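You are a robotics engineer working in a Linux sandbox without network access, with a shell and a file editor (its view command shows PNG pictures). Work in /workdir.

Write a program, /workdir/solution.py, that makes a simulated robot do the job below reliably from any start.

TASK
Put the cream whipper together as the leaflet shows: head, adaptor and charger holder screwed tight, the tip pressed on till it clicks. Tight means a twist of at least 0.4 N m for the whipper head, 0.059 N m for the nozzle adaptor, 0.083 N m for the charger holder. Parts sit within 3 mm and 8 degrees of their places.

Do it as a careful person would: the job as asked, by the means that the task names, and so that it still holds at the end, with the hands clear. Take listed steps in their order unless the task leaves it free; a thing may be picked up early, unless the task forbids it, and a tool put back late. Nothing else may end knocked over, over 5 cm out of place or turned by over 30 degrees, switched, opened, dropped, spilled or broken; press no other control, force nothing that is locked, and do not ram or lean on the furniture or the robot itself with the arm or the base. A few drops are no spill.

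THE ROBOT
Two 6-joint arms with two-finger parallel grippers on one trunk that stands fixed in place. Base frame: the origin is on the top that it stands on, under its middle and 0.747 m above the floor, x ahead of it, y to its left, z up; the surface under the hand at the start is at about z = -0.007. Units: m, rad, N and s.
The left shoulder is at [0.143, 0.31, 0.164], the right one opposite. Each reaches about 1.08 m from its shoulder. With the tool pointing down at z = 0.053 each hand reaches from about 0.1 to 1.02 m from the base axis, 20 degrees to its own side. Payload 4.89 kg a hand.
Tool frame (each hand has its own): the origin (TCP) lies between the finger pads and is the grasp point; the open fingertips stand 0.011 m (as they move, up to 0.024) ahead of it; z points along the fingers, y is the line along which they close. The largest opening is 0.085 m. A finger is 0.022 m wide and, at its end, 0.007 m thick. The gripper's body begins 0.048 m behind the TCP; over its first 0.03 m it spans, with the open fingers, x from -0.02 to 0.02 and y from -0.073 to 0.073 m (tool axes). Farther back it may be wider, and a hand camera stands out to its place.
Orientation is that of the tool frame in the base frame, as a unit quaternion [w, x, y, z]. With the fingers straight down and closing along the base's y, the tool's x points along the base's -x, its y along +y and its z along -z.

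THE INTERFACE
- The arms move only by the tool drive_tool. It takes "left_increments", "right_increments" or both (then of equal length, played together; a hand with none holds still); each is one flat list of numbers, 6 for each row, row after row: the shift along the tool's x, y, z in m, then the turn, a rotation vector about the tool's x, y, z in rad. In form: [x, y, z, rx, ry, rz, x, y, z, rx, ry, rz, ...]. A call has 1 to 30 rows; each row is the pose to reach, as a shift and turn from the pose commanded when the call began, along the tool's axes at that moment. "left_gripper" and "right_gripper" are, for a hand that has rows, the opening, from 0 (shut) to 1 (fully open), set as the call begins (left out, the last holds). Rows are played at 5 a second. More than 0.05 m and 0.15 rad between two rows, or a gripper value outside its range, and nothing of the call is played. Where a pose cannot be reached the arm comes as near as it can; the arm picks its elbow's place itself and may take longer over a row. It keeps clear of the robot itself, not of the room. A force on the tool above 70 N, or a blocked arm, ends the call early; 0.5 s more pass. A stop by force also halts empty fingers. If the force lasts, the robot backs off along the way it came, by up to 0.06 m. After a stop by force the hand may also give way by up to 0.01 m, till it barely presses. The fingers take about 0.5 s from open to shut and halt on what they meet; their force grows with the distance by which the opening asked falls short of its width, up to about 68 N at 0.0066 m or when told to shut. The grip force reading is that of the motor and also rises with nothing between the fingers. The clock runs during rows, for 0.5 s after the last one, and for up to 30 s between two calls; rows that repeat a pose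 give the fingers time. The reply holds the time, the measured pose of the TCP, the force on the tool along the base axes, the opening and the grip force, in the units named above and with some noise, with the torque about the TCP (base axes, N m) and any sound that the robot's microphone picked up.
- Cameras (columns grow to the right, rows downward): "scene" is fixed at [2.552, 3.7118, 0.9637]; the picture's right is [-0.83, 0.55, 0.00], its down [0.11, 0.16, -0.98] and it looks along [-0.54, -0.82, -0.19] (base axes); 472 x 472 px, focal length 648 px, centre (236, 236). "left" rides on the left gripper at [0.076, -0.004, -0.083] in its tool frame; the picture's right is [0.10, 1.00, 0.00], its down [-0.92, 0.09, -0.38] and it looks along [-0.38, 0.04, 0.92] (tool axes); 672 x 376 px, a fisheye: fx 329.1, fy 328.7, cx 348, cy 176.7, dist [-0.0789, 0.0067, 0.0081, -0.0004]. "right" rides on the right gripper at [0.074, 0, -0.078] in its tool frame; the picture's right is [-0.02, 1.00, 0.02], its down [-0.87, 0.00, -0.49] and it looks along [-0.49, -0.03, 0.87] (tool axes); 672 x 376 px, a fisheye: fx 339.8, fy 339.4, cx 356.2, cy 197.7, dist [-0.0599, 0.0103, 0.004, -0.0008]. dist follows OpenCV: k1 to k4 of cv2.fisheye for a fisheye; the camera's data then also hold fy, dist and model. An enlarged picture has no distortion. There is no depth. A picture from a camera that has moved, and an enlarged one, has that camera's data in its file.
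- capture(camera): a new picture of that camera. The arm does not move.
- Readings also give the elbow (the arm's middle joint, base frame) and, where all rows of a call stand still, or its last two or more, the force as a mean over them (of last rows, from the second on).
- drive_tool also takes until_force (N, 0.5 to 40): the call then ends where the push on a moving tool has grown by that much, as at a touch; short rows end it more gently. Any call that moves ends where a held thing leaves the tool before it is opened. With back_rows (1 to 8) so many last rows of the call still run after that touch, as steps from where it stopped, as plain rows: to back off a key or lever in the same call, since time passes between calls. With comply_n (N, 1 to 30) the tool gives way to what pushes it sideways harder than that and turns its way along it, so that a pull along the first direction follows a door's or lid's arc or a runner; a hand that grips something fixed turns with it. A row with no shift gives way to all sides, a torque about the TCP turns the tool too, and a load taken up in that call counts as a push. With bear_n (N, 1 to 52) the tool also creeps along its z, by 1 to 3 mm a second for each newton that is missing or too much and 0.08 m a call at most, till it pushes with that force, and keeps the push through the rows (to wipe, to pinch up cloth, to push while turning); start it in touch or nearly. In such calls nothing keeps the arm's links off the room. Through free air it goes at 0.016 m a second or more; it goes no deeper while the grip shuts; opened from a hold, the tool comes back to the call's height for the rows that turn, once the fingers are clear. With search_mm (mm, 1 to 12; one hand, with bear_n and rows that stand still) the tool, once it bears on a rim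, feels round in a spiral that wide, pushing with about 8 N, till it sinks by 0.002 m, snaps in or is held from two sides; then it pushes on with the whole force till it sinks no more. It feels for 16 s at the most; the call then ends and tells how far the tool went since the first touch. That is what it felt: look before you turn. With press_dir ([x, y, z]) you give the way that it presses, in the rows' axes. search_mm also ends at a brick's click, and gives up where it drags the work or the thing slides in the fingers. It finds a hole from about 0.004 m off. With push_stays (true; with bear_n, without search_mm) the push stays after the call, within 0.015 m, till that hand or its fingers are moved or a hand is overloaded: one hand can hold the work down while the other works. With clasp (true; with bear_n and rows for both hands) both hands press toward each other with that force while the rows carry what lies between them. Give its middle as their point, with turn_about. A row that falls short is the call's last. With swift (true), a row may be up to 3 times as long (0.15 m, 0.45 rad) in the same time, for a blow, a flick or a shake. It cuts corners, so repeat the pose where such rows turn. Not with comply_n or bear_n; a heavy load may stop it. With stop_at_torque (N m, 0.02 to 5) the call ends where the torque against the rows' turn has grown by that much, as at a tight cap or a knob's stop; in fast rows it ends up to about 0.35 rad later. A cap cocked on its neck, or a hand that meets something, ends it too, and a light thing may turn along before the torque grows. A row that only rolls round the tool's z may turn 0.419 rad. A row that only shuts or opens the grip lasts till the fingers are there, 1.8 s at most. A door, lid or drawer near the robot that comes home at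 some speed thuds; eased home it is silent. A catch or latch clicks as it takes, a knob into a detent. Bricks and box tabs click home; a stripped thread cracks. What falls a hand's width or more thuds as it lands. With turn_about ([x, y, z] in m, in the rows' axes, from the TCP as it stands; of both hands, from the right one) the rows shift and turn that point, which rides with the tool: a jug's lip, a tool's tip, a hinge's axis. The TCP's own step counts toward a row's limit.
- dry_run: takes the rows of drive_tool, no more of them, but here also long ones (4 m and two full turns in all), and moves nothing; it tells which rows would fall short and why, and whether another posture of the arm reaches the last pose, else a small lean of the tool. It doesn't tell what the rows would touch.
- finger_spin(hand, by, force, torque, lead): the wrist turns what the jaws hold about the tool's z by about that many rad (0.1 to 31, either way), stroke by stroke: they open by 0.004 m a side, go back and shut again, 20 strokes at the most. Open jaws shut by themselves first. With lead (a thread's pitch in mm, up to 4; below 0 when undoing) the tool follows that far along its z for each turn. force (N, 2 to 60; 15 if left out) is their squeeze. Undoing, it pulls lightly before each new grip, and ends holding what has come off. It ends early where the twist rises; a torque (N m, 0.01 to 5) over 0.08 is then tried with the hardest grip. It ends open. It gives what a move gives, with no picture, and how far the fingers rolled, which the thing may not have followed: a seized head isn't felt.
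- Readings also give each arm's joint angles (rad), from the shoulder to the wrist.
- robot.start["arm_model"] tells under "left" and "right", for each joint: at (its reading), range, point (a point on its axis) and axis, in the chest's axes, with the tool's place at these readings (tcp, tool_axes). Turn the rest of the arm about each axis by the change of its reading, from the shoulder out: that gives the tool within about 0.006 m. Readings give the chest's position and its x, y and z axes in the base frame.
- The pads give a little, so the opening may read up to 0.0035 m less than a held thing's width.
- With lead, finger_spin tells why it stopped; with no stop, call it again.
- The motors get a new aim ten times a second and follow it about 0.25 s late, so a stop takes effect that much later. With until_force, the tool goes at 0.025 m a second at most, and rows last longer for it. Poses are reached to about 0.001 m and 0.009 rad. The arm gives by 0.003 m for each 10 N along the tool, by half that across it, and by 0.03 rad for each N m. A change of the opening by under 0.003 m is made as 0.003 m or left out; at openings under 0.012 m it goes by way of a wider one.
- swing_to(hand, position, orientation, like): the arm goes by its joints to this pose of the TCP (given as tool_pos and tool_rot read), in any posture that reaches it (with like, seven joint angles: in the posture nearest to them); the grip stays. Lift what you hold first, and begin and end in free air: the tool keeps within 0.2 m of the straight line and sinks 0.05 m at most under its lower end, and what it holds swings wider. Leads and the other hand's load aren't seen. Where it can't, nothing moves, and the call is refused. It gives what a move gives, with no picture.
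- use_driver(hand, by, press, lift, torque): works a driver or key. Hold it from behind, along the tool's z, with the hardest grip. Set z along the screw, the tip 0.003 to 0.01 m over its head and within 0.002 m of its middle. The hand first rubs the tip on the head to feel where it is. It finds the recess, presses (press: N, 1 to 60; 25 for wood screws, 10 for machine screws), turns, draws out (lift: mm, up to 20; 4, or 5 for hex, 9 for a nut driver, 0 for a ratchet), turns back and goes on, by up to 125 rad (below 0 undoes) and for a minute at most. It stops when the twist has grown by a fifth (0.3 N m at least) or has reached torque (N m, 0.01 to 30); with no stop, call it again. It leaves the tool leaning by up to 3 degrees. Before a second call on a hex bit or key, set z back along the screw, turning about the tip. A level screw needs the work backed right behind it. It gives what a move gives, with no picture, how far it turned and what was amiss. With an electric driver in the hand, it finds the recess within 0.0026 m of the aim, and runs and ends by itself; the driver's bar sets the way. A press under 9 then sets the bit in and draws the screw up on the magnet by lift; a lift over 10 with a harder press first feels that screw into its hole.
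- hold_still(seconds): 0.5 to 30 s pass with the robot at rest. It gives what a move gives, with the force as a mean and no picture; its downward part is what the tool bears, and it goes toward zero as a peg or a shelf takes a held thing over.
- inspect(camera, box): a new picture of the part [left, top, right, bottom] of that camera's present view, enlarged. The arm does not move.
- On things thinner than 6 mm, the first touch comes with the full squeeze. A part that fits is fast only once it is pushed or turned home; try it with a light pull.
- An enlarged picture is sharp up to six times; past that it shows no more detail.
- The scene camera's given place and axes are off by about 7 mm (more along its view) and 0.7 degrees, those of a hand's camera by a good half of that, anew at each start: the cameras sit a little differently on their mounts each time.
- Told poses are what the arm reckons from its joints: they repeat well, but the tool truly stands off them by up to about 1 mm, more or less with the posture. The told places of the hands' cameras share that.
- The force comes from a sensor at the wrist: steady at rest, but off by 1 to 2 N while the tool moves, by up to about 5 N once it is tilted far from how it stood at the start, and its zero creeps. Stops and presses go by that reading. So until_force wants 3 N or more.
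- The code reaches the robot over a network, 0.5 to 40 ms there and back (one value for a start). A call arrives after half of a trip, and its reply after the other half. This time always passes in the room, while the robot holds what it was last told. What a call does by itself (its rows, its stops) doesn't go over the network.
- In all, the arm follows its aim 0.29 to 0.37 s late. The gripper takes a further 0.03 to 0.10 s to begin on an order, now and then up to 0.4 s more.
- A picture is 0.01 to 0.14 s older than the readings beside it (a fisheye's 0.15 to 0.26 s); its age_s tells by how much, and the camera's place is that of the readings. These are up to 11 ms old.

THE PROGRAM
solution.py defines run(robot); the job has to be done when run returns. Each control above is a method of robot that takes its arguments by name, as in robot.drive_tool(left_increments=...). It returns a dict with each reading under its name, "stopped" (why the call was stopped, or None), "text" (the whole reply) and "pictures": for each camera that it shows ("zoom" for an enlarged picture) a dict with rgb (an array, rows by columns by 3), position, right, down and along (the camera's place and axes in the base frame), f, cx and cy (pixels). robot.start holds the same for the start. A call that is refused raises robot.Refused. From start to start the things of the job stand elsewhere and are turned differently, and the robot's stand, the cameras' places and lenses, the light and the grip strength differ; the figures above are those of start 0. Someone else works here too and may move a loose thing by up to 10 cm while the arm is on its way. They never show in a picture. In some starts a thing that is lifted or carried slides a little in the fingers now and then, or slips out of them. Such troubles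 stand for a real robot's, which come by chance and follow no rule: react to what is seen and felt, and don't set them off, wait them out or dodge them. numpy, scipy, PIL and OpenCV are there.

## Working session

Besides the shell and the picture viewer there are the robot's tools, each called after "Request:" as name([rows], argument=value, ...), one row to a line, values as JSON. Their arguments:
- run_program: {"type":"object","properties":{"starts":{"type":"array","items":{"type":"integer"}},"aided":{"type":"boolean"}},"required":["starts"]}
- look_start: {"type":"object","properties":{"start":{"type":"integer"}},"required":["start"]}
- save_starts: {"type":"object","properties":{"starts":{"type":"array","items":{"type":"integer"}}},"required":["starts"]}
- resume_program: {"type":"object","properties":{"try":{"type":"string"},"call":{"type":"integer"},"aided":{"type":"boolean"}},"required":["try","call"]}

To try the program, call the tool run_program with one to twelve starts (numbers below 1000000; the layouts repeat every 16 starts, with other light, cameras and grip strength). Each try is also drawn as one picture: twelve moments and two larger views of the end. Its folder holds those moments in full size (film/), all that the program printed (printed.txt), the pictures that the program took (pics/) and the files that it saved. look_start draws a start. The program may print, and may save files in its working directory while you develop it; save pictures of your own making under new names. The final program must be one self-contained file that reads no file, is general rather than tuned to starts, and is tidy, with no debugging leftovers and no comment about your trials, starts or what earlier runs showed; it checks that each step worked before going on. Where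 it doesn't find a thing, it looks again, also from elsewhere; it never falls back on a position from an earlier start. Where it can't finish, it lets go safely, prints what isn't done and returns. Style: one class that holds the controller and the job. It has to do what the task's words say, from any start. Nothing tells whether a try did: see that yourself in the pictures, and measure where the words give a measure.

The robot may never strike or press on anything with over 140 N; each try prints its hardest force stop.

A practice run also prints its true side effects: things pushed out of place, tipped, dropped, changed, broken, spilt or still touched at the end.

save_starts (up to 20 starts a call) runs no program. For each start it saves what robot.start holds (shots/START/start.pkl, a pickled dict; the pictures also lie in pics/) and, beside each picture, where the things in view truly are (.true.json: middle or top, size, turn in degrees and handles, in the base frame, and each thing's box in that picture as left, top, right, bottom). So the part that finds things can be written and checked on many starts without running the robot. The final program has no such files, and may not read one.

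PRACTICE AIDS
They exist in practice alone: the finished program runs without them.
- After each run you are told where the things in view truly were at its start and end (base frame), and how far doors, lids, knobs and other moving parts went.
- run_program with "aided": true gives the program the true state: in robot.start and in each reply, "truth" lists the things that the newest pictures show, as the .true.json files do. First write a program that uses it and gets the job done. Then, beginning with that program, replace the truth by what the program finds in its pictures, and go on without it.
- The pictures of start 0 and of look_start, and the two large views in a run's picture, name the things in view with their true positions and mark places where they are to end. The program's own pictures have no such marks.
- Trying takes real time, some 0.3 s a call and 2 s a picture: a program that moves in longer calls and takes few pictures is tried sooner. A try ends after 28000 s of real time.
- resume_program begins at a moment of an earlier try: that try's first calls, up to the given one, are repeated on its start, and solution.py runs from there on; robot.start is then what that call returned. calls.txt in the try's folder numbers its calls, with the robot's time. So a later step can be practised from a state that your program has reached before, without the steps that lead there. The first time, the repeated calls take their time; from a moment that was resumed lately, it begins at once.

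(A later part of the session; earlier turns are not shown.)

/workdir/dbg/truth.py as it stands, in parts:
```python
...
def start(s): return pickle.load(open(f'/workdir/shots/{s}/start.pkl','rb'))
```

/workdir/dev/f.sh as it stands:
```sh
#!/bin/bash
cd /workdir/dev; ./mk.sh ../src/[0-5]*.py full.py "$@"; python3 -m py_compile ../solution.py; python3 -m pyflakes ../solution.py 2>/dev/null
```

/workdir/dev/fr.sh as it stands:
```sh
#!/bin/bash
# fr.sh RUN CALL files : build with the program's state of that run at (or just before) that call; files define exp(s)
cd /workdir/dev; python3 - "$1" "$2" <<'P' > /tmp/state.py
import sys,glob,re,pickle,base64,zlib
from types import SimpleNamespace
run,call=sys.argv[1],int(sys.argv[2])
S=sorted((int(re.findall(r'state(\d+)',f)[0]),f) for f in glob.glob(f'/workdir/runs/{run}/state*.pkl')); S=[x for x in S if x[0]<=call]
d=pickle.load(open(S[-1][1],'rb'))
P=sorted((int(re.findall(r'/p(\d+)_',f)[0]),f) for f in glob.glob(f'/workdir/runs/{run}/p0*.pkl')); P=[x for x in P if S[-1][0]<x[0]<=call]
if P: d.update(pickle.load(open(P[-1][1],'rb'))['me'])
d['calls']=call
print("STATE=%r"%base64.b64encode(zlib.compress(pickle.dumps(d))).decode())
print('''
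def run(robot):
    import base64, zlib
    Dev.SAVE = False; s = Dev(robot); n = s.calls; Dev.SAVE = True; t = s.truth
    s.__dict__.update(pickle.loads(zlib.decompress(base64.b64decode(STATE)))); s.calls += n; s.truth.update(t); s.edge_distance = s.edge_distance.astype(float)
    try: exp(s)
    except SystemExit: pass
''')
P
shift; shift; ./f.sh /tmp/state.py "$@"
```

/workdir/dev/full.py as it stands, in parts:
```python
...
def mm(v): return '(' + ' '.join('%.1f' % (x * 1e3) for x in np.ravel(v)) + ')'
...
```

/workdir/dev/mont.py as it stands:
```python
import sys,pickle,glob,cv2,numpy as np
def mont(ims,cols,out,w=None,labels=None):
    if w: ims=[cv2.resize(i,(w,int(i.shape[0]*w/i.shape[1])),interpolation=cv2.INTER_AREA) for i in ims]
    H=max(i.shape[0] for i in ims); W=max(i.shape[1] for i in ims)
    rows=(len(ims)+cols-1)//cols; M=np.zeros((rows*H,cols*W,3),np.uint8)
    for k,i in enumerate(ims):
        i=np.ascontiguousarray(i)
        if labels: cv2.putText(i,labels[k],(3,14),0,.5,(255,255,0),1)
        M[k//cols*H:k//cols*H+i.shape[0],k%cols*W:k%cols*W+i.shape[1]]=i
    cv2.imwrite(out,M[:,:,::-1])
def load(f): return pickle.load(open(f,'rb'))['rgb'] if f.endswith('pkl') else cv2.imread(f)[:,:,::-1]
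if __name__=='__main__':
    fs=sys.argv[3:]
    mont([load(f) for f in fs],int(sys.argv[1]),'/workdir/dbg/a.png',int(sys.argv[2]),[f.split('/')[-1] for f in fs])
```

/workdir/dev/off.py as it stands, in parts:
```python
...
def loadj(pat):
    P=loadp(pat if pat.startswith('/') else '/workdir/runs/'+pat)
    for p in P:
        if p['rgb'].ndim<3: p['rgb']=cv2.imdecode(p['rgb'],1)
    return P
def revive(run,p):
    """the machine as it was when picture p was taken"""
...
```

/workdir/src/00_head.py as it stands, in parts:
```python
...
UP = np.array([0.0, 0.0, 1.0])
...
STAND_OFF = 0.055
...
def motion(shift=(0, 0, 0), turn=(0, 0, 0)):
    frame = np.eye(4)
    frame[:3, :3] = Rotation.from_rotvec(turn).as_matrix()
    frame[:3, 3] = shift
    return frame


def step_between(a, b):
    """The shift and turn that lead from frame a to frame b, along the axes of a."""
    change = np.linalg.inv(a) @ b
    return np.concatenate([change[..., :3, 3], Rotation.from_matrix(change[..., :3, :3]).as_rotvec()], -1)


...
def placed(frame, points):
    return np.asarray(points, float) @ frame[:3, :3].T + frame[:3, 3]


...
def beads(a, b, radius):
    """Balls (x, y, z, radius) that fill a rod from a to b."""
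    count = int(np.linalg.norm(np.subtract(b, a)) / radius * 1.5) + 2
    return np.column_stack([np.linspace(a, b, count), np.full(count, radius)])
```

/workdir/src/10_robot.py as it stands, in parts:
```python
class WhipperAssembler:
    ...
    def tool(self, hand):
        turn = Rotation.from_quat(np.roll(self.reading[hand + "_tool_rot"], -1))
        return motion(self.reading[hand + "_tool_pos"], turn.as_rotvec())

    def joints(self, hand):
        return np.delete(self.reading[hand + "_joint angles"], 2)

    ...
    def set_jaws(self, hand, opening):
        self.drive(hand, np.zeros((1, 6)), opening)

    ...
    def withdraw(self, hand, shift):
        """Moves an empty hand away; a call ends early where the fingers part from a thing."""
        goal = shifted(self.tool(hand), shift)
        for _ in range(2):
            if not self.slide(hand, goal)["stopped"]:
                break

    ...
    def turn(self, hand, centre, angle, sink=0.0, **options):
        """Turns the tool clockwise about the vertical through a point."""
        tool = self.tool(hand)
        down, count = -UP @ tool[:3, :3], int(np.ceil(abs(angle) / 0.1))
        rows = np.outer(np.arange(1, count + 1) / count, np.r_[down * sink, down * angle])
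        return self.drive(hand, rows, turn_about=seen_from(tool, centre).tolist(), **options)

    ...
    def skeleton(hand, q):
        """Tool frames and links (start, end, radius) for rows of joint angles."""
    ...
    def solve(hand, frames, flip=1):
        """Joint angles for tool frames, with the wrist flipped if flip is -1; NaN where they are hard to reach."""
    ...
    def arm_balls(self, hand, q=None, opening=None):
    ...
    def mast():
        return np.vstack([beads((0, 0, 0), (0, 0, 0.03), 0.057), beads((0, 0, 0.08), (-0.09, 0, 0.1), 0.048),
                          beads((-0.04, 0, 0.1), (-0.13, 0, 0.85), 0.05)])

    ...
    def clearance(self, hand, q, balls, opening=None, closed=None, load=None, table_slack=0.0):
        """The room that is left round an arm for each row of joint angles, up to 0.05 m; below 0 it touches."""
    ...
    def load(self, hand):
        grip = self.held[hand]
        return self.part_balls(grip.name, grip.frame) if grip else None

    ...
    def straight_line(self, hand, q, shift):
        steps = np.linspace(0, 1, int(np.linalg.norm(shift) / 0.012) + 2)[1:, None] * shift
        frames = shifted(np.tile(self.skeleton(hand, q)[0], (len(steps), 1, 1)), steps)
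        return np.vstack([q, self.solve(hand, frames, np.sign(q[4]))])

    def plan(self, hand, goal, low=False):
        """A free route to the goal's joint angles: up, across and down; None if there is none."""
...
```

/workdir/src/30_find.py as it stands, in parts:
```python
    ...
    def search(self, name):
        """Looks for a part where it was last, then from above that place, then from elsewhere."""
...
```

```bash
cd /workdir && cat dev/pr.sh dev/off.py dev/ed.py; dev/pr.sh 041_start14 260 | grep -v "_g': 0.0} \[\]\|until_force': 6} \[\]" | tail -32; ls runs/041_start14 | tail -20
```

```text
#!/bin/bash
cat /workdir/runs/$1/printed.txt | sed 's/; the commanded pose[^]]*//; s/drive_tool //; s/stopped in row/STOP/; s/_gripper/_g/; s/\([0-9]\.[0-9]\{4\}\)[0-9]*/\1/g; s/the force on the tool changed by as much as was asked/force/; s/the torque grew by the amount asked/torque/; s/ (left hand)//; s/ (right hand)//; s/{} \[\] //; s/, /,/g' | cut -c1-${2:-260}
"""offline harness"""
import glob,pickle,time,sys
exec(''.join(open(f).read() for f in sorted(glob.glob('/workdir/src/[0-9]*.py'))))
from mont import mont
np.set_printoptions(precision=4,suppress=True,linewidth=170)
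def loadp(pat): return [pickle.load(open(f,'rb')) for f in sorted(glob.glob(pat))]
def machine(start):
    return WhipperAssembler(SimpleNamespace(start=pickle.load(open(f'/workdir/shots/{start}/start.pkl','rb'))))
def view(m,p):
    m.reading.update(p['state']); return m.make_view(p['hand'],p)
def draw(m,v,pts,im=None,col=(255,0,255)):
    im=np.ascontiguousarray(v.lens['rgb'][...,:3]).copy() if im is None else im
    for u in m.project(v,pts):
        if np.all(abs(u)<3000): cv2.circle(im,tuple(int(x) for x in np.round(u*8)),10,col,-1,cv2.LINE_AA,3)
    return im
def drawpart(m,v,name,F,im=None,col=(255,0,255),s=None):
    return draw(m,v,m.outline(m.solids(name),v,F@np.diag([MM*(s or m.scale)]*3+[1]))[0],im,col)
def loadj(pat):
    P=loadp(pat if pat.startswith('/') else '/workdir/runs/'+pat)
    for p in P:
        if p['rgb'].ndim<3: p['rgb']=cv2.imdecode(p['rgb'],1)
    return P
def revive(run,p):
    """the machine as it was when picture p was taken"""
    import re
    m=machine(0); fs=sorted(glob.glob(f'/workdir/runs/{run}/state*.pkl'),key=lambda f:int(re.findall(r'state(\d+)',f)[0]))
    if fs: d=pickle.load(open(fs[0],'rb')); d['edge_distance']=d['edge_distance'].astype(float); m.__dict__.update(d)
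    m.__dict__.update(p['me']); m.reading.update(p['state'])
    for h in HANDS:
        for f in sorted(glob.glob(f'/workdir/runs/{run}/p*calibrate*.pkl')):
            c=pickle.load(open(f,'rb'))
            if c['hand']==h and 'dist' in c:
                r=dict(m.reading); m.reading.update(c['state']); m.told_mount[h]=np.linalg.inv(m.tool(h))@pose(c['position'],c['along'],c['right']); m.lens[h]={k:c[k] for k in ('f','fy','cx','cy','dist')}; m.reading=r; break
    return m
def sub(path, old, new, count=1):
    s=open(path).read(); assert old in s, (path, old[:70]); open(path,'w').write(s.replace(old,new,count))
def redef(path, name, text):
    """replace a method (with its decorator) by text"""
    import re
    s=open(path).read(); m=re.search(r'(    @staticmethod\n)?    def '+name+r'\(.*?(?=\n    (def |@|# ---)|\n\ndef |\Z)',s,re.S); assert m,name
    open(path,'w').write(s[:m.start()]+(text.strip('\n')+'\n' if text.strip() else '')+s[m.end()+(0 if text.strip() else 1):])
H,R,V,F,A,C,J=('/workdir/src/'+n+'.py' for n in ('00_head','10_robot','20_vision','30_find','40_handle','45_act','50_job'))
#103 ===== survey True sim 179s real 173s
#103 SITE True left ('(275.0 70.0 -9.1)','(215.3 -394.1 -9.1)',array([ 1.07, 0.41, 2.63, 1.48,-2.22,-0.  ])) 6s
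#103 RELOCATE bottle
#103 TAKE right bottle lean 30 to axis 30
#107 sight right bottle [0.75] (0.4 0.1 0.0) ERR (-0.3 -0.0 -1.0) tilt 0/0
#114 grip bottle [0.74,0.74] (-0.3 0.3 -0.7) 0.5deg ERR (0.5 -0.0 -0.7) tilt 0/0
#118 grip bottle [0.73,0.73] (0.2 0.2 0.1) 0.1deg ERR (-0.3 0.4 -0.6) tilt 0/0
#120    . R {'until_force': 4} ['STOP 7: force'] (276.9 73.5 92.9) F [2.9,1.7,-3.2] M [-0.29,0.36,-0.12] w 0.062
#129 examine bottle (274.3 68.9 -9.1) True [0.67,0.15,0.15,0.14,0.68] ERR (-0.2 -0.4 -1.0) tilt 0/0 
#135    . L {} ['left hand out of reach,approached as far as the arm can: row 6 (row 6: the arm would meet the other arm; short by 0.018 m and 0.087 rad)'] (76.9 -142.0 585.0) F [-2.4,-1.6,0.4] M [-0.18,0.21,0.5] w 0.0852
#135 !! SETBACK RuntimeError('the left arm did not get through') follow<travel<go<steady<bring<add<persist
#138    . L {} ['left hand out of reach,approached as far as the arm can: row 1 (row 1: the arm would meet the other arm; short by 0.034 m and 0.105 rad)'] (76.9 -142.0 585.1) F [-2.7,-1.6,0.5] M [-0.16,0.23,0.53] w 0.0852
#138 !! SETBACK RuntimeError('the left arm did not get through') follow<travel<go<steady<bring<add<persist
#141    . L {} ['left hand out of reach,approached as far as the arm can: row 1 (row 1: the arm would meet the other arm; short by 0.034 m and 0.105 rad)'] (76.9 -142.0 585.1) F [-2.5,-1.5,0.6] M [-0.15,0.21,0.51] w 0.0852
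#141 !! SETBACK RuntimeError('the left arm did not get through') follow<travel<go<steady<bring<add<persist
#144    . L {} ['left hand out of reach,approached as far as the arm can: row 1 (row 1: the arm would meet the other arm; short by 0.034 m and 0.105 rad)'] (76.9 -142.0 585.1) F [-2.7,-1.1,0.6] M [-0.14,0.23,0.54] w 0.0852
#144 !! SETBACK RuntimeError('the left arm did not get through') follow<travel<go<steady<bring<add<persist
#147    . L {} ['left hand out of reach,approached as far as the arm can: row 1 (row 1: the arm would meet the other arm; short by 0.034 m and 0.105 rad)'] (76.9 -142.0 585.1) F [-2.6,-1.3,0.7] M [-0.13,0.22,0.54] w 0.0852
#147 !! SETBACK RuntimeError('the left arm did not get through') follow<travel<go<steady<bring<add<persist
#150    . L {} ['left hand out of reach,approached as far as the arm can: row 1 (row 1: the arm would meet the other arm; short by 0.034 m and 0.105 rad)'] (76.9 -142.0 585.1) F [-2.5,-1.1,0.5] M [-0.13,0.22,0.53] w 0.0852
#150 !! SETBACK RuntimeError('the left arm did not get through') follow<travel<go<steady<bring<add<persist
#153    . L {} ['left hand out of reach,approached as far as the arm can: row 1 (row 1: the arm would meet the other arm; short by 0.034 m and 0.105 rad)'] (76.9 -142.0 585.1) F [-2.5,-1.5,0.7] M [-0.13,0.22,0.51] w 0.0852
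#153 !! SETBACK RuntimeError('the left arm did not get through') follow<travel<go<steady<bring<add<persist
#156    . L {} ['left hand out of reach,approached as far as the arm can: row 1 (row 1: the arm would meet the other arm; short by 0.034 m and 0.105 rad)'] (76.9 -142.0 585.1) F [-2.5,-1.4,0.6] M [-0.15,0.2,0.51] w 0.0852
#156 !! SETBACK RuntimeError('the left arm did not get through') follow<travel<go<steady<bring<add<persist
#159    . L {} ['left hand out of reach,approached as far as the arm can: row 1 (row 1: the arm would meet the other arm; short by 0.034 m and 0.105 rad)'] (76.9 -142.0 585.1) F [-2.8,-1.4,0.8] M [-0.13,0.22,0.56] w 0.0852
#159 !! SETBACK RuntimeError('the left arm did not get through') follow<travel<go<steady<bring<add<persist
#162    . L {} ['left hand out of reach,approached as far as the arm can: row 1 (row 1: the arm would meet the other arm; short by 0.034 m and 0.105 rad)'] (76.9 -142.0 585.1) F [-2.5,-1.4,0.8] M [-0.12,0.21,0.51] w 0.0852
#162 !! SETBACK RuntimeError('the left arm did not get through') follow<travel<go<steady<bring<add<persist
#162 ===== add gasket False sim 277s real 263s
#165 ===== clear_away True sim 284s real 268s
Not done: gasket,head,piston,adaptor,charger,holder,tip not fitted.
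p0075_examine_charger.pkl
p0078_examine_bottle.pkl
p0082_examine_bottle.pkl
p0085_examine_holder.pkl
p0089_examine_holder.pkl
p0092_examine_tip.pkl
p0096_examine_tip.pkl
p0099_examine_head.pkl
p0103_examine_head.pkl
p0107_sight_bottle.pkl
p0114_measure_grip_bottle.pkl
p0118_measure_grip_bottle.pkl
p0125_examine_bottle.pkl
p0129_examine_bottle.pkl
pics
printed.txt
solution.py
state103.pkl
state162.pkl
state165.pkl
```

```bash
cd /workdir/dev && cat plot.py | head -40; cat > /tmp/a.py <<'E'
exec(open('off.py').read())
p=loadj('041_start14/p0129*')[0]; m=revive('041_start14',p)
d=pickle.load(open('/workdir/runs/041_start14/state162.pkl','rb')); r=d['reading0']
print('before',m.joints('left'),m.joints('right'),m.hold)
q0=m.joints('left'); m.reading.update(r)
print(m.joints('left'),m.joints('right'),m.tool('left'),m.tool('right')[:3,3])
print(m.clearance('left',m.joints('left'),m.arm_balls('right')), m.clearance('left',m.joints('left'),m.mast()))
m.reading['left_joint angles']=np.insert(q0,2,0)
hold=m.skeleton('left',m.hold)[0][0]
route=m.plan('left',m.straight_line('left',m.hold,-hold[:3,2]*STAND_OFF)[-1])
for q in route[::8]: print(q,m.skeleton('left',q)[0][0][:3,3],m.clearance('left',q,m.arm_balls('right')))
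E
python3 /tmp/a.py
```

```text
def plot(m,extra=None,title=''):
    im=np.full((520,620,3),255,np.uint8); k=380
    def px(p): return (int(310-p[1]*k),int(380-p[0]*k))
    g=grid(np.arange(-.4,.9,.008),np.arange(-.8,.8,.008),[0])
    for p in g[m.on_map(m.edge_distance,g)>0]: cv2.circle(im,px(p),2,(215,235,215),-1)
    for n,d in m.walls: t=np.cross(n,UP); cv2.line(im,px(n*d+t),px(n*d-t),(0,0,0),2)
    for balls,c in ((m.helping_arm(),(255,170,170)),(m.leaflet,(200,200,120)),(m.clutter,(120,120,120)),(m.mast(),(180,180,180)))+(((extra,(170,170,255)),) if extra is not None else ()):
        for b in balls: cv2.circle(im,px(b),int(b[3]*k),c,1)
    for h in HANDS: cv2.circle(im,px(SHOULDER*MIRROR[h]),25,(0,0,0),2)
    for n,F in m.parts.items():
        for b in m.part_balls(n,F): cv2.circle(im,px(b),int(b[3]*k),(0,0,200),-1)
        cv2.putText(im,n[:4],tuple(np.add(px(F[:3,3]),(8,-4)).tolist()),0,.4,(0,0,0),1)
    cv2.putText(im,title,(10,20),0,.6,(0,0,0),1); return im
def sheet(ims,cols,path='/workdir/dbg/a.png'):
    from PIL import Image
    while len(ims)%cols: ims.append(ims[0]*0)
    Image.fromarray(np.vstack([np.hstack(ims[i:i+cols]) for i in range(0,len(ims),cols)])).save(path)Traceback (most recent call last):
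  File "/tmp/a.py", line 1, in <module>
    exec(open('off.py').read())
    ~~~~^^^^^^^^^^^^^^^^^^^^^^^
  File "<string>", line 4, in <module>
ModuleNotFoundError: No module named 'mont'
```

```bash
cd /workdir/dev && PYTHONPATH=. python3 /tmp/a.py; python3 -c "
import pickle
s=pickle.load(open('/workdir/shots/0/start.pkl','rb'))
for j in s['arm_model']['left']['joints']: print(j)
"
```

```text
Traceback (most recent call last):
  File "/tmp/a.py", line 1, in <module>
    exec(open('off.py').read())
    ~~~~^^^^^^^^^^^^^^^^^^^^^^^
  File "<string>", line 3, in <module>
  File "<string>", line 5, in <module>
ModuleNotFoundError: No module named 'cv2'
Traceback (most recent call last):
  File "<string>", line 4, in <module>
    for j in s['arm_model']['left']['joints']: print(j)
             ~~~~~~~~~~~~~~~~~~~~~~^^^^^^^^^^
KeyError: 'joints'
```

```bash
cd /workdir/dev && python3 - < /tmp/a.py; python3 -c "
import pickle
s=pickle.load(open('/workdir/shots/0/start.pkl','rb'))
print(s['arm_model']['left'])
"
```

```text
before [ 0.6   -0.197  0.948  0.747  1.571  0.   ] [ 0.906  0.115  1.803  1.918  1.574 -2.756] [ 1.0679  0.4138  2.6337  1.4767 -2.2199 -0.    ]
[ 1.009 -0.286  1.885  0.628 -0.899  0.003] [-0.295 -0.201  0.953  0.756  1.574  0.005] [[-0.2965 -0.937  -0.1846  0.0769]
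 [ 0.4782  0.0216 -0.878  -0.142 ]
 [ 0.8267 -0.3486  0.4417  0.5851]
 [ 0.      0.      0.      1.    ]] [ 0.3701 -0.3752  0.6251]
[0.0206] [0.05]
[ 0.6   -0.197  0.948  0.747  1.571  0.   ] [0.2182 0.1495 0.6246] [0.05]
[ 0.6491 -0.208   1.0614  0.7319  1.2727  0.    ] [0.1581 0.088  0.5955] [0.05]
[ 0.7145 -0.2226  1.2125  0.7117  0.875   0.    ] [0.0812 0.0187 0.5873] [0.05]
[ 0.7799 -0.2373  1.3637  0.6915  0.4773 -0.    ] [ 0.0262 -0.0377  0.6025] [0.05]
[ 0.8453 -0.2519  1.5148  0.6713  0.0796 -0.    ] [ 0.0045 -0.0835  0.6226] [0.05]
[ 0.9107 -0.2666  1.666   0.6512 -0.3181 -0.    ] [ 0.0171 -0.1186  0.6284] [0.05]
[ 0.968  -0.2794  1.7983  0.6335 -0.6661 -0.    ] [ 0.0498 -0.1375  0.6102] [0.0294]
[ 1.0334 -0.2941  1.9494  0.6133 -1.0638 -0.    ] [ 0.1002 -0.139   0.5582] [0.0296]
[ 1.0988 -0.3087  2.1006  0.5932 -1.4616 -0.    ] [ 0.1508 -0.1108  0.4774] [0.05]
[ 1.1643 -0.3234  2.2517  0.573  -1.8593 -0.    ] [ 0.1902 -0.047   0.3817] [0.05]
[ 1.2297 -0.338   2.4029  0.5528 -2.257  -0.    ] [0.2113 0.0522 0.2902] [0.0323]
[ 1.2542 -0.234   2.5407  0.7359 -2.4061 -0.    ] [0.2138 0.0973 0.2143] [0.0202]
[ 1.2542  0.116   2.6526  1.1978 -2.4061 -0.    ] [0.2138 0.0973 0.1211] [0.0202]
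{'at': [-0.64507, -0.40177, 0.0, 1.95756, 1.55544, 1.57045, -0.64368], 'range': [[-2.96706, 2.96706], [-1.65806, 1.95477], [0.0, 0.0], [0.03491, 2.86234], [-1.15192, 4.76475], [-2.96706, 2.96706], [-3.05433, 3.05433]], 'point': [[0.06, 0.42, 0.0], [0.143, 0.3097, 0.0], [0.143, 0.3097, 0.0], [-0.0686, 0.3145, 0.3912], [0.2446, 0.5502, 0.3971], [0.321, 0.4487, 0.3971], [0.4009, 0.5088, 0.297]], 'axis': [[0.0, 0.0, -1.0], [-0.6013, 0.799, 0.0], [0.0, 0.0, 0.0], [-0.6013, 0.799, 0.0], [0.6013, -0.799, 0.0], [0.799, 0.6013, -0.0004], [0.0001, 0.0005, 1.0]], 'slides': [False, False, False, False, False, False, False], 'tcp': [0.4009, 0.5087, 0.155], 'tool_axes': [[-1.0, -0.0014, 0.0001], [-0.0014, 1.0, -0.0005], [-0.0001, -0.0005, -1.0]]}
```

```bash
cd /workdir && cat > dev/h16.py <<'E'
def exp(s):
    s.log=lambda *a: None
    W,Hh=s.worker,s.helper
    s.set_jaws(W,0.07); s.withdraw(W,UP*0.08); s.held[W]=None
    rng=np.random.default_rng(0); T=s.tool(W); Ht=s.tool(Hh)
    frames,links=s.skeleton(Hh,s.joints(Hh))
    sets={'L%d'%i:beads(a[0],b[0],r+0.012) for i,(a,b,r) in enumerate(links)}
    allb=s.arm_balls(Hh); n=sum(len(v) for v in sets.values()); sets['hand']=allb[n:-8]; sets['cam']=allb[-8:]
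    for k in range(60):
        tgt=placed(Ht,[rng.uniform(-0.02,0.05),rng.uniform(-0.12,0.12),rng.uniform(-0.3,0.05)])
        G=T@motion(turn=(rng.normal()*0.25,rng.normal()*0.25,rng.uniform(-1.45,1.45))); G[:3,3]=tgt
        st=step_between(T,G); rows=np.outer(np.r_[0.3,np.linspace(0.4,1,29)],st)
        try: r=s.robot.dry_run(**{W+'_increments':rows.ravel().tolist()})
        except Exception as e: print(e); continue
        m=re.search(r'row (\d+)[^;]*other arm',r['text'])
        if k<2: print(r['text'][:400])
        q=s.solve(W,np.array([T@motion(x[:3],x[3:]) for x in rows]))
        c={n:s.clearance(W,q,b) for n,b in sets.items()}
        if m:
            i=int(m.group(1))-1; n=min(c,key=lambda n:c[n][i]); print('MEET',i,n,mm(c[n][max(i-1,0):i+1]))
        else: n=min(c,key=lambda n:c[n].min()); print('free',n,mm(c[n].min()))
        if k==30: s.turn(W,T[:3,3],2.5); T=s.tool(W)
E
dev/fr.sh 041_start1 555 h16.py
```

```text
(no output)
```

Request:
resume_program(try="052_start1", call=631, aided=true)

```text
start 1: the program ran to its end; ended at 1160 s after 65 calls; force stops 0; side effects: whipper bottle is still touched; picture: runs/065_start1/film.png
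truly, at the start (base frame, m): whipper bottle middle [0.195, 0.161, 0.063], turned 116.0 degrees; head gasket middle [0.233, 0.067, 0.002], turned -128.0 degrees; valve piston middle [0.311, 0.137, 0.009], turned -35.0 degrees; gas charger middle [0.202, 0.001, 0.03], turned 1.0 degrees; whipper head middle [0.356, 0.236, 0.019], turned 43.0 degrees; nozzle adaptor middle [0.471, 0.062, 0.008], turned 171.0 degrees; charger holder middle [0.459, 0.143, 0.011], turned -126.0 degrees; piping tip middle [0.246, -0.069, 0.006], turned 174.0 degrees; leaflet middle [0.646, 0.035, 0.126], turned -94.0 degrees; grey drying board middle [0.357, -0.152, 0.005], turned -72.0 degrees
truly, at the end (base frame, m): whipper bottle middle [0.453, -0.11, 0.063], turned 152.0 degrees; whipper head middle [0.462, -0.118, 0.137], turned -130.0 degrees; nozzle adaptor middle [0.464, -0.097, 0.164], turned -112.0 degrees; charger holder middle [0.442, -0.122, 0.188], turned 166.0 degrees; piping tip middle [0.246, -0.069, 0.006], turned 174.0 degrees; grey drying board middle [0.357, -0.152, 0.005], turned -72.0 degrees; leaflet middle [0.646, 0.035, 0.126], turned -94.0 degrees
left hand would fall short: row 12, 13, 14, 15, 16, 17, 18, 19, 20, 21, 22, 23, 24, 25, 26, 27, 28, 29, 30 (row 12: the arm would meet the other arm; short by 0.005 m and 0.017 rad; no clear posture reaches the last pose from here)
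MEET 11 L6 (-14.3 -22.4)
every row is in reach
free cam (-16.0)
free hand (12.2)
MEET 14 L6 (-13.7 -20.4)
free hand (18.5)
MEET 17 L6 (-14.9 -20.2)
free hand (13.9)
MEET 20 L6 (-13.0 -17.7)
free hand (-16.0)
free hand (-15.9)
MEET 6 cam (1.7 3.4)
free L7 (-25.6)
free L0 (-1000.0)
free hand (-9.4)
free hand (-2.8)
free L0 (-1000.0)
free hand (0.7)
MEET 20 L6 (-9.6 -14.0)
free L7 (-20.3)
free cam (-0.4)
free hand (-9.4)
MEET 18 L6 (-13.7 -19.3)
MEET 17 L6 (-5.8 -12.2)
MEET 4 L3 (-0.2 -1.3)
MEET 19 L6 (-18.1 -20.0)
MEET 12 L6 (-7.9 -14.5)
free hand (17.3)
free hand (10.2)
MEET 20 L6 (-18.5 -24.0)
free hand (5.4)
MEET 8 cam (3.1 0.2)
free cam (-12.8)
free L0 (-1000.0)
MEET 18 L6 (-14.5 -18.8)
free hand (1.8)
MEET 9 L6 (-17.4 -22.8)
free hand (19.4)
free L7 (-18.3)
free L7 (-28.7)
free L0 (-1000.0)
free L0 (-1000.0)
free L0 (-1000.0)
free L0 (-1000.0)
free hand (-2.8)
free L0 (-1000.0)
free L7 (-39.9)
free cam (5.4)
MEET 24 L6 (-5.6 -11.4)
free hand (-15.9)
free L0 (-1000.0)
free L0 (-1000.0)
MEET 17 L6 (-16.5 -18.7)
free L0 (-1000.0)
free hand (4.3)
MEET 21 L7 (-28.1 -32.3)
MEET 9 L3 (8.8 9.8)
MEET 9 L6 (-16.5 -21.8)
free L0 (-1000.0)
free L0 (-1000.0)
MEET 20 L6 (-17.0 -20.2)
```

```bash
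cd /workdir && python3 - <<'E'
s=open('dev/h16.py').read()
s=s.replace("print('MEET',i,n,mm(c[n][max(i-1,0):i+1]))","print('MEET',i,' '.join('%s:%.0f'%(n,c[n][i]*1e3) for n in c if c[n][i]<0.05))")
s=s.replace("else: n=min(c,key=lambda n:c[n].min()); print('free',n,mm(c[n].min()))","")
s=s.replace("range(60)","range(120)").replace("        if k<2: print(r['text'][:400])\n","").replace("if k==30: s.turn(W,T[:3,3],2.5)","if k in (30,60,90): s.turn(W,T[:3,3],{30:2.5,60:-2.9,90:-1.5}[k])")
s=s.replace("        G=T@motion","        if k>60: a,b,_=links[rng.integers(0,6)]; tgt=a[0]+rng.uniform()*(b-a)[0]+rng.normal(size=3)*0.03\n        G=T@motion")
open('dev/h16.py','w').write(s)
E
dev/fr.sh 041_start1 555 h16.py
```

```text
(no output)
```

Request:
resume_program(try="052_start1", call=631, aided=true)

```text
start 1: the program ran to its end; ended at 1171 s after 127 calls; force stops 0; side effects: whipper bottle is still touched; picture: runs/066_start1/film.png
truly, at the start (base frame, m): whipper bottle middle [0.195, 0.161, 0.063], turned 116.0 degrees; head gasket middle [0.233, 0.067, 0.002], turned -128.0 degrees; valve piston middle [0.311, 0.137, 0.009], turned -35.0 degrees; gas charger middle [0.202, 0.001, 0.03], turned 1.0 degrees; whipper head middle [0.356, 0.236, 0.019], turned 43.0 degrees; nozzle adaptor middle [0.471, 0.062, 0.008], turned 171.0 degrees; charger holder middle [0.459, 0.143, 0.011], turned -126.0 degrees; piping tip middle [0.246, -0.069, 0.006], turned 174.0 degrees; leaflet middle [0.646, 0.035, 0.126], turned -94.0 degrees; grey drying board middle [0.357, -0.152, 0.005], turned -72.0 degrees
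truly, at the end (base frame, m): whipper bottle middle [0.453, -0.11, 0.063], turned 152.0 degrees; whipper head middle [0.462, -0.118, 0.137], turned -130.0 degrees; nozzle adaptor middle [0.464, -0.097, 0.164], turned -112.0 degrees; charger holder middle [0.442, -0.122, 0.188], turned 166.0 degrees; piping tip middle [0.246, -0.069, 0.006], turned 174.0 degrees; grey drying board middle [0.357, -0.152, 0.005], turned -72.0 degrees; leaflet middle [0.646, 0.035, 0.126], turned -94.0 degrees
MEET 11 L2:49 L3:34 L5:-14 L6:-22 L7:35
MEET 14 L5:-13 L6:-20 L7:-1 cam:22
MEET 17 L4:44 L5:-15 L6:-20 L7:7 hand:32 cam:15
MEET 20 L2:41 L3:31 L5:-8 L6:-18 L7:-8 hand:7 cam:-1
MEET 6 L2:22 L3:7 L5:44 L6:37 cam:3
MEET 20 L5:-0 L6:-14 L7:15 hand:20 cam:8
MEET 18 L2:31 L3:20 L4:35 L5:-18 L6:-19 L7:16 cam:49
MEET 17 L5:8 L6:-12 L7:23 hand:31 cam:26
MEET 4 L2:17 L3:-1 cam:28
MEET 19 L5:-20 L6:-20 L7:-1
MEET 12 L3:47 L5:-5 L6:-14 L7:5 hand:40 cam:36
MEET 20 L5:-15 L6:-24 L7:1 hand:9 cam:-14
MEET 8 L2:20 L3:1 L5:32 L6:32 cam:0
MEET 18 L5:-13 L6:-19 L7:18 hand:29 cam:-16
MEET 9 L3:41 L5:-19 L6:-23 L7:17 hand:31 cam:1
MEET 25 L5:-1 L6:-17 L7:-8 hand:8 cam:-1
MEET 17 L2:40 L3:25 L4:41 L5:-15 L6:-19 L7:28 hand:43 cam:13
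MEET 21 L5:-12 L6:-12 L7:-32 hand:-15 cam:-16
MEET 9 L2:24 L3:10 L5:31 L6:11 L7:45 cam:16
MEET 9 L3:47 L5:-18 L6:-22 L7:26 hand:43 cam:16
MEET 20 L4:49 L5:-15 L6:-20 L7:6 hand:23 cam:-5
MEET 1 L0:-1000 L1:-1000 L2:-1000 L3:-1000 L4:-1000 L5:-1000 L6:-1000 L7:-1000 hand:-1000 cam:-1000
MEET 12 L3:45 L4:47 L5:-10 L6:-16 cam:31
MEET 1 L2:-5 L3:19
MEET 0 L2:21 L3:9
MEET 3 L2:14 L3:-6
MEET 8 L2:15 L3:-6 L4:38 L5:49 L6:33
MEET 10 L5:-8 L6:-14 cam:37
MEET 0 L2:24 L3:6
MEET 0 L2:18 L3:-4
MEET 1 L2:3 L3:-19
MEET 0 L2:-14 L3:-39
MEET 0 L2:8 L3:-15
MEET 0 L2:14 L3:-6
MEET 0 L2:21 L3:4
MEET 0 L2:-22 L3:-46
MEET 8 L2:-26 L3:30
MEET 1 L2:1 L3:-18
MEET 3 L2:16 L3:9
MEET 0 L2:6 L3:-16
MEET 1 L2:2 L3:-19 L6:40
MEET 0 L2:-22 L3:-47
MEET 7 L2:17 L3:-3 L5:32 L6:18
MEET 7 L0:-1000 L1:-1000 L2:-1000 L3:-1000 L4:-1000 L5:-1000 L6:-1000 L7:-1000 hand:-1000 cam:-1000
MEET 0 L2:8 L3:-11
MEET 0 L2:10 L3:-13
MEET 0 L2:11 L3:-12
MEET 5 L2:16 L3:0
MEET 1 L2:16 L3:4
MEET 0 L2:7 L3:4
MEET 1 L2:-12 L3:-15
MEET 1 L2:19 L3:5
MEET 0 L2:-38 L3:-18
MEET 0 L2:11 L3:-6
MEET 0 L2:14 L3:7
MEET 6 L2:16 L3:-5 L4:45 L5:38 L6:27
MEET 0 L2:-24 L3:-32
MEET 0 L2:16 L3:15
MEET 0 L2:-17 L3:-34
MEET 1 L2:-2 L3:-21 L4:37 L5:35 L6:22
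MEET 1 L2:10 L3:-11
MEET 0 L2:-9 L3:-8
MEET 0 L2:-24 L3:-20
MEET 0 L2:-15 L3:-25
MEET 7 L2:24 L3:3 L4:9 L5:-0 L6:-17
MEET 0 L2:-5 L3:10
MEET 0 L2:3 L3:7
MEET 0 L2:-23 L3:-41
MEET 0 L2:-7 L3:-0
MEET 12 L2:-28
MEET 0 L2:-23 L3:-32
MEET 0 L2:-16 L3:-19
MEET 6 L2:15 L3:-5 L4:20 L5:18 L6:-2
MEET 0 L2:-8 L3:-18
MEET 0 L2:-23 L3:-40
MEET 1 L2:-21 L3:1
MEET 0 L2:9 L3:-7
MEET 0 L2:-31 L3:-56
MEET 0 L2:-38 L3:-61
MEET 0 L2:-10 L3:-19
MEET 0 L2:7 L3:-12
```

```bash
cd /workdir; dev/pr.sh 041_start1 200 | grep -v "_g': 0.0} \[\]\|until_force': 6} \[\]" | cut -c1-170
```

```text
#45    . L {'until_force': 4} ['STOP 10: force'] (343.5 -0.2 21.1) F [-0.7,0.6,1.4] M [-0.06,-0.06,0.0] w 0.0
#46 table (-3.5) ([-0.003,0.129],'scale 1.074')
#53 examine gasket (232.3 68.6 -3.5) True [0.49,0.22,0.21,0.21,0.53] ERR (0.8 0.3 -0.6) tilt 0/0 scale 1.078
#60 examine piston (311.9 137.9 -3.5) True [0.32,0.18,0.14,0.14,0.35] ERR (-0.4 -0.2 -0.8) tilt 0/0 
#67 examine adaptor (468.0 62.2 -3.5) True [0.24,0.25,0.24,0.19,0.31] ERR (0.2 0.9 -3.0) tilt 87/90 
#74 examine charger (201.0 1.3 -3.5) True [0.28,0.12,0.06,0.07,0.31] ERR (0.3 -0.3 -0.7) tilt 0/0 
#81 examine bottle (195.5 160.0 -3.5) True [0.48,0.11,0.1,0.11,0.5] ERR (-0.4 0.2 -0.8) tilt 0/0 
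#88 examine holder (106.8 351.1 -3.5) False [0.1,0.1,0.1,0.1,0.12]  
#96 examine holder (141.8 -408.8 -3.5) False [0.03,0.02,0.03,0.07,0.08]  
#105 examine holder (130.3 -349.6 -3.5) False [0.1,0.1,0.1,0.1,0.1]  
#114 examine holder (61.1 341.4 -3.5) False [0.05,0.06,0.05,0.05,0.09]  
#140 examine holder (149.0 -330.9 -3.5) False [0.11,0.08,0.06,0.06,0.12]  
#149 examine holder (45.3 336.2 -3.5) False [0.06,0.05,0.05,0.05,0.06]  
#158 examine holder (441.1 118.3 -3.5) True [0.19,0.25,0.25,0.19,0.31] ERR (1.2 1.3 -4.4) tilt 90/90 
#165 examine tip (244.1 -69.2 -3.5) True [0.36,0.36,0.17,0.17,0.42] ERR (-0.3 0.3 -0.9) tilt 90/89 
#172 examine head (364.1 228.2 -3.5) True [0.35,0.15,0.35,0.15,0.36] ERR (-0.1 0.4 -0.5) yaw 0 tilt 0 
#172 ===== survey True sim 308s real 278s
#172 SITE True right ('(450.0 -105.0 -3.5)','(194.6 161.2 -3.5)',array([-0.13, 0.64, 1.96, 1.03, 0.45, 0.  ])) 8s
#172 RELOCATE bottle
#172 TAKE left bottle lean 0 to axis 0
#176 sight left bottle [0.6] (0.3 -0.1 0.0) ERR (-0.1 0.2 -0.8) tilt 0/0
#183 grip bottle [0.58,0.58] (-0.2 0.3 -0.2) 0.1deg ERR (0.9 -0.5 -1.1) tilt 0/0
#186 grip bottle [0.55,0.56] (0.1 0.2 0.0) 0.1deg ERR (1.0 0.3 -1.2) tilt 0/0
#188    . L {'until_force': 4} ['STOP 8: force'] (450.4 -105.3 98.8) F [0.4,0.0,-6.1] M [-0.01,0.0,0.0] w 0.0604
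#197 examine bottle (450.4 -104.8 -3.5) True [0.46,0.38,0.38,0.38,0.49] ERR (-0.2 -0.4 -0.8) tilt 0/0 
#204 sight right bottle [0.69] (-0.5 1.5 0.0) ERR (-0.7 1.2 -0.8) tilt 0/0
#216 measure bottle [0.38] (0.2 -1.4 0.4) ERR (-0.5 -0.2 -0.4) tilt 0/0
#216 TAKE left gasket lean 0 to axis 0
#221 sight left gasket [0.7] (0.2 -0.7 0.0) ERR (1.0 -0.3 -0.6) tilt 0/0
#229 grip gasket [0.53,0.54] (1.7 0.0 -1.6) 0.7deg ERR (-0.9 0.9 0.3) tilt 1/0
#232 grip gasket [0.57,0.58] (0.7 -0.1 -0.8) 0.9deg ERR (-1.0 0.8 1.3) tilt 1/1
#234    . L {'until_force': 4} ['STOP 5: force'] (452.0 -106.2 153.3) F [-0.3,0.0,0.0] M [-0.05,-0.02,-0.02] w 0.0209
#234 foot gasket (0.2 -0.6 1.3)
#234 foot gasket (0.2 -0.6 1.3)
#234 !! SETBACK RuntimeError('the gasket did not go on') set_on<bring<add<persist
#238    . L {'until_force': 4} [] (235.2 66.8 24.7) F [-0.1,-0.2,0.4] M [0.01,-0.01,-0.01] w 0.0209
#248 examine gasket (233.5 68.9 -3.5) True [0.5,0.16,0.17,0.17,0.5] ERR (0.2 0.0 -0.5) tilt 0/0 scale 1.078
#255 measure bottle [0.41] (0.3 -0.4 -0.0) ERR (-0.2 0.3 -0.4) tilt 0/0
#255 TAKE left gasket lean 0 to axis 0
#259 sight left gasket [0.7] (0.1 -1.0 0.0) ERR (0.3 -1.0 -0.5) tilt 0/0
#266 grip gasket [0.52,0.53] (1.5 0.0 -1.7) 0.6deg ERR (-0.1 0.6 0.5) tilt 1/0
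#269 grip gasket [0.59,0.59] (0.8 -0.1 -1.0) 0.9deg ERR (-0.6 1.8 1.4) tilt 1/1
#273    . L {'until_force': 4} ['STOP 5: force'] (450.8 -106.9 152.7) F [1.0,-0.6,-0.6] M [-0.01,0.01,0.02] w 0.0209
#273 foot gasket (0.0 0.3 2.0)
#274    . L {'bear_n': 20,'search_mm': 3} ['the left tool went since the first touch: [-0.0005,0.0013,-0.0055]','STOP 8: it sank and bears again,or is held from two sides
#274 foot gasket (-0.1 1.5 -3.9)
#280    . L {'until_force': 4} ['STOP 6: force'] (450.9 -105.7 156.0) F [-0.1,0.0,1.7] M [0.01,-0.06,0.0] w 0.0323
#281    . L {'bear_n': 50} [] (451.2 -105.8 154.3) F [-6.8,10.4,51.0] M [0.11,0.34,0.02] w 0.0331
#282    . L {} ['STOP 2: the held thing left the tool'] (450.1 -105.3 171.3) F [-0.1,-0.1,0.1] M [0.01,-0.01,-0.02] w 0.0323
#284 HOME gasket (-1.1) ERR (-0.2 0.3 -1.7) tilt 0/0
#284 ===== add gasket True sim 497s real 543s
#291 measure bottle [0.47] (0.6 -0.8 0.7) ERR (0.4 -0.4 0.3) tilt 0/0
#291 TAKE left head lean 0 to axis 0
#296 sight left head [0.54] (0.2 -0.7 0.0) ERR (0.1 -0.3 -0.5) yaw 0 tilt 0
#303 grip head [0.58,0.58] (0.1 0.1 0.0) 0.0deg ERR (0.1 -0.0 -1.0) yaw 0 tilt 0
#306 grip head [0.57,0.57] (-0.0 0.1 0.0) 0.1deg ERR (0.7 -0.0 -0.3) yaw -0 tilt 0
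#308    . L {'until_force': 4} ['STOP 9: force'] (450.3 -106.6 148.3) F [-0.2,-0.7,1.1] M [0.14,-0.04,-0.02] w 0.0585
#308 foot head (0.3 -0.2 -3.7)
#308 foot head (0.3 -0.2 -3.7)
#309    . L {'stop_at_torque': 0.3} [] (450.1 -106.5 146.8) F [0.4,0.1,-0.2] M [0.0,-0.06,0.01] w 0.0585
#325    . L {'stop_at_torque': 0.3} [] (450.7 -106.7 146.8) F [-0.8,-2.2,0.1] M [-0.15,0.25,0.03] w 0.0585
#326    . L {'stop_at_torque': 0.3} [] (450.2 -106.3 145.7) F [-2.9,-0.4,0.5] M [-0.23,0.08,-0.01] w 0.0585
#336    . L {'stop_at_torque': 0.3} [] (449.7 -106.5 144.8) F [-0.6,-1.2,7.8] M [0.3,0.25,0.01] w 0.0585
#337    . L {'stop_at_torque': 0.3} [] (449.8 -105.7 144.0) F [1.0,1.6,0.3] M [-0.48,0.38,-0.04] w 0.0585
#350    . L {'stop_at_torque': 0.3} ['STOP 27: torque'] (450.0 -106.1 142.2) F [-0.9,1.8,0.9] M [-0.43,0.02,-0.74] w 0.0581
#366 TWIST head 0.71 [0.0,0.18,0.52,0.71,0.97]
#373 measure head [0.4,0.17,0.4] (1.2 -0.3 0.8) ERR (0.3 0.3 -0.8) yaw -0 tilt 0
#374 HOME head (-1.3) ERR (0.3 0.3 -0.8) yaw -0 tilt 0
#374 ===== add head True sim 670s real 891s
#381 measure head [0.35,0.16,0.19] (-0.2 -0.3 -0.8) ERR (0.1 -0.0 -1.5) yaw 1 tilt 0
#381 TAKE left piston lean 0 to axis 0
#386 sight left piston [0.45] (0.8 -0.2 0.0) ERR (0.3 -0.4 -0.8) tilt 0/0
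#393 grip piston [0.45,0.45] (0.2 -0.5 -0.7) 1.6deg ERR (-0.1 0.1 -0.7) tilt 2/2
#396 grip piston [0.48,0.48] (0.1 -0.1 -0.0) 0.1deg ERR (0.4 0.6 -0.5) tilt 0/1
#398    . L {'until_force': 4} ['STOP 8: force'] (461.6 -92.7 186.8) F [0.3,-0.3,0.3] M [-0.09,-0.09,0.0] w 0.0122
#398 foot piston (-0.1 0.1 0.4)
#398 foot piston (-0.1 0.1 0.4)
#404    . L {'until_force': 4} ['STOP 6: force'] (461.6 -92.6 193.7) F [-0.3,0.2,0.9] M [-0.05,-0.02,-0.01] w 0.0
#405    . L {'bear_n': 50} [] (461.4 -92.7 192.9) F [-6.2,6.7,50.2] M [0.16,0.13,-0.13] w 0.0
#407 HOME piston (-1.5) ERR (-0.4 0.6 -1.4) tilt 0/0
#407 ===== add piston True sim 714s real 999s
#414 measure head [0.3,0.3,0.3] (0.5 -1.4 0.3) ERR (0.6 -0.4 -0.2) yaw 1 tilt 0
#414 TAKE left adaptor lean 12 to axis 75
#419 sight left adaptor [0.35] (0.1 -0.7 0.0) ERR (0.4 0.4 -3.0) tilt 87/90
#426 grip adaptor [0.42,0.42] (-0.3 0.3 0.6) 4.0deg ERR (0.5 0.0 -2.1) tilt 91/94
#430 grip adaptor [0.38,0.38] (-0.1 0.1 0.2) 0.3deg ERR (1.2 -1.4 0.4) tilt 0/3
#436    . L {'until_force': 4} ['STOP 5: force'] (445.4 -80.9 197.6) F [-1.8,1.1,1.1] M [0.07,-0.15,0.07] w 0.0205
#436 foot adaptor (0.2 -0.3 20.4)
#437    . L {'bear_n': 10,'search_mm': 3} ['the left tool went since the first touch: [0.0028,-0.0006,-0.0208]','STOP 8: it sank and bears again,or is held from two sides
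#437 foot adaptor (3.2 -1.1 -0.5)
#446    . L {'by': 26,'force': 15,'torque': 0.1,'lead': np.float64(2.156)} ['fingers rolled: 16.842','strokes: 7','stopped: the twist at the wrist rose to the torque aske
#454 TWIST adaptor 0.21 [-0.01,0.04,0.03,0.2,0.38]
#458    . L {'until_force': 4} ['STOP 6: force'] (461.1 -93.9 207.8) F [-0.2,0.4,0.8] M [-0.04,-0.01,-0.01] w 0.0
#460 HOME adaptor (-0.6) ERR (-2.0 1.3 -1.3) tilt 0/0
#460 ===== add adaptor True sim 853s real 1350s
#467 measure head [0.28,0.28,0.11] (0.8 -1.0 0.0) ERR (0.1 0.1 -0.2) yaw -0 tilt 0
#467 TAKE left charger lean 0 to axis 0
#472 sight left charger [0.44] (0.1 -0.5 0.0) ERR (0.4 -0.7 -0.7) tilt 0/0
#479 grip charger [0.51,0.52] (0.4 -0.2 0.2) 1.3deg ERR (0.5 -0.6 -0.8) tilt 1/0
#482 grip charger [0.31,0.32] (0.3 0.1 1.7) 0.7deg ERR (-0.0 -0.3 -0.4) tilt 1/1
#484    . L {'until_force': 4} ['STOP 9: force'] (442.8 -122.8 207.0) F [0.0,0.2,1.0] M [-0.02,-0.01,0.0] w 0.0175
#484 foot charger (0.3 -0.4 1.3)
#484 foot charger (0.3 -0.4 1.3)
#491    . L {'until_force': 4} ['STOP 6: force'] (443.1 -122.8 232.4) F [-0.1,-0.2,1.5] M [-0.01,-0.02,-0.01] w 0.0
#492    . L {'bear_n': 10} [] (443.6 -122.7 232.4) F [-0.1,-0.4,10.5] M [0.02,0.02,-0.02] w 0.0
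#494 HOME charger (-0.4) ERR (-1.0 0.7 -1.1) tilt 0/1
#494 ===== add charger True sim 899s real 1469s
#501 measure head [0.23,0.08,0.23] (0.3 -1.4 0.0) ERR (0.4 -0.3 -0.2) yaw 0 tilt 0
#501 TAKE left holder lean -0 to axis 90
#506 sight left holder [0.28]  
#506 !! SETBACK RuntimeError('the holder is no longer where it was') sight<take<bring<add<persist
#514 examine holder (460.2 144.3 -3.5) True [0.32,0.25,0.32,0.25,0.34] ERR (0.1 -0.5 -1.2) tilt 90/90 
#521 measure head [0.24,0.24,0.25] (-0.4 0.1 -0.2) ERR (-0.1 -0.2 -0.4) yaw -0 tilt 0
#521 TAKE left holder lean -15 to axis 75
#525 sight left holder [0.23] (0.0 -1.0 0.0) ERR (-0.1 -1.4 -1.2) tilt 90/90
#532 grip holder [0.31,0.3] (0.9 -0.3 2.7) 3.3deg ERR (-0.8 -0.3 -1.6) tilt 87/90
#536 grip holder [0.22,0.23] (-0.3 -0.0 0.1) 0.1deg ERR (0.7 -0.6 -1.1) tilt 0/3
#539    . L {'until_force': 4} ['STOP 16: force'] (430.5 -117.9 247.8) F [-1.0,0.6,0.0] M [0.06,-0.08,-0.02] w 0.0262
#539 foot holder (0.8 0.8 31.3)
#540    . L {'bear_n': 10,'search_mm': 3} ['the left tool went since the first touch: [-0.0001,-0.0013,-0.0026]'] (430.5 -119.6 217.2) F [-0.9,3.3,6.0] M [0.18,-0.42,-0.0
#540 foot holder (1.3 0.1 0.8)
#556    . L {'by': 26,'force': 15,'torque': 0.1,'lead': np.float64(2.156)} ['fingers rolled: 11.833','strokes: 6','stopped: the twist at the wrist rose to the torque aske
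#564 TWIST holder 0.18 [0.0,0.05,0.1,0.18,0.21]
#568    . L {'until_force': 4} ['STOP 6: force'] (442.8 -123.2 250.2) F [-0.2,0.1,1.2] M [-0.01,-0.06,-0.01] w 0.0
#570 HOME holder (3.7) ERR (0.2 -0.6 -1.2) tilt 0/0
#570 ===== add holder True sim 1085s real 1945s
#577 measure head [0.21,0.21,0.11] (-0.2 -0.6 -0.1) ERR (-0.4 -1.0 -0.5) yaw -0 tilt 0
#577 TAKE left tip lean -15 to axis 75
#581 sight left tip [0.42] (0.2 -0.6 0.0) ERR (-0.2 -0.3 -0.9) tilt 90/89
#589 grip tip [0.31,0.32] (-0.3 -0.4 0.4) 0.8deg ERR (0.2 -0.0 -0.7) tilt 90/89
#594 grip tip [0.27,0.28] (-0.0 0.1 -0.1) 0.1deg ERR (-0.4 0.2 0.1) tilt 0/1
#597    . L {'until_force': 4} ['STOP 5: force'] (478.3 -84.4 222.1) F [-0.2,0.8,0.6] M [-0.08,-0.05,0.39] w 0.0167
#597 foot tip (0.6 -0.2 4.7)
#598    . L {'bear_n': 20,'search_mm': 3} ['the left tool went since the first touch: [-0.0017,0.0001,-0.0025]'] (476.5 -84.6 217.7) F [4.1,3.4,6.0] M [-0.02,-0.06,0.23] 
#598 foot tip (-0.7 -0.7 0.2)
#604    . L {'until_force': 4} ['STOP 6: force'] (462.8 -97.2 245.8) F [-1.1,0.1,2.1] M [-0.08,-0.11,0.0] w 0.0
#605    . L {'bear_n': 50} ['heard: snap'] (463.2 -97.8 239.7) F [-6.9,5.8,50.1] M [0.04,0.06,-0.02] w 0.0
#607 HOME tip (-2.4) ERR (-0.4 1.0 -2.3) tilt 0/0
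#607 ===== add tip True sim 1156s real 2119s
#614 ===== clear_away True sim 1170s real 2141s
The whipper is put together.
```

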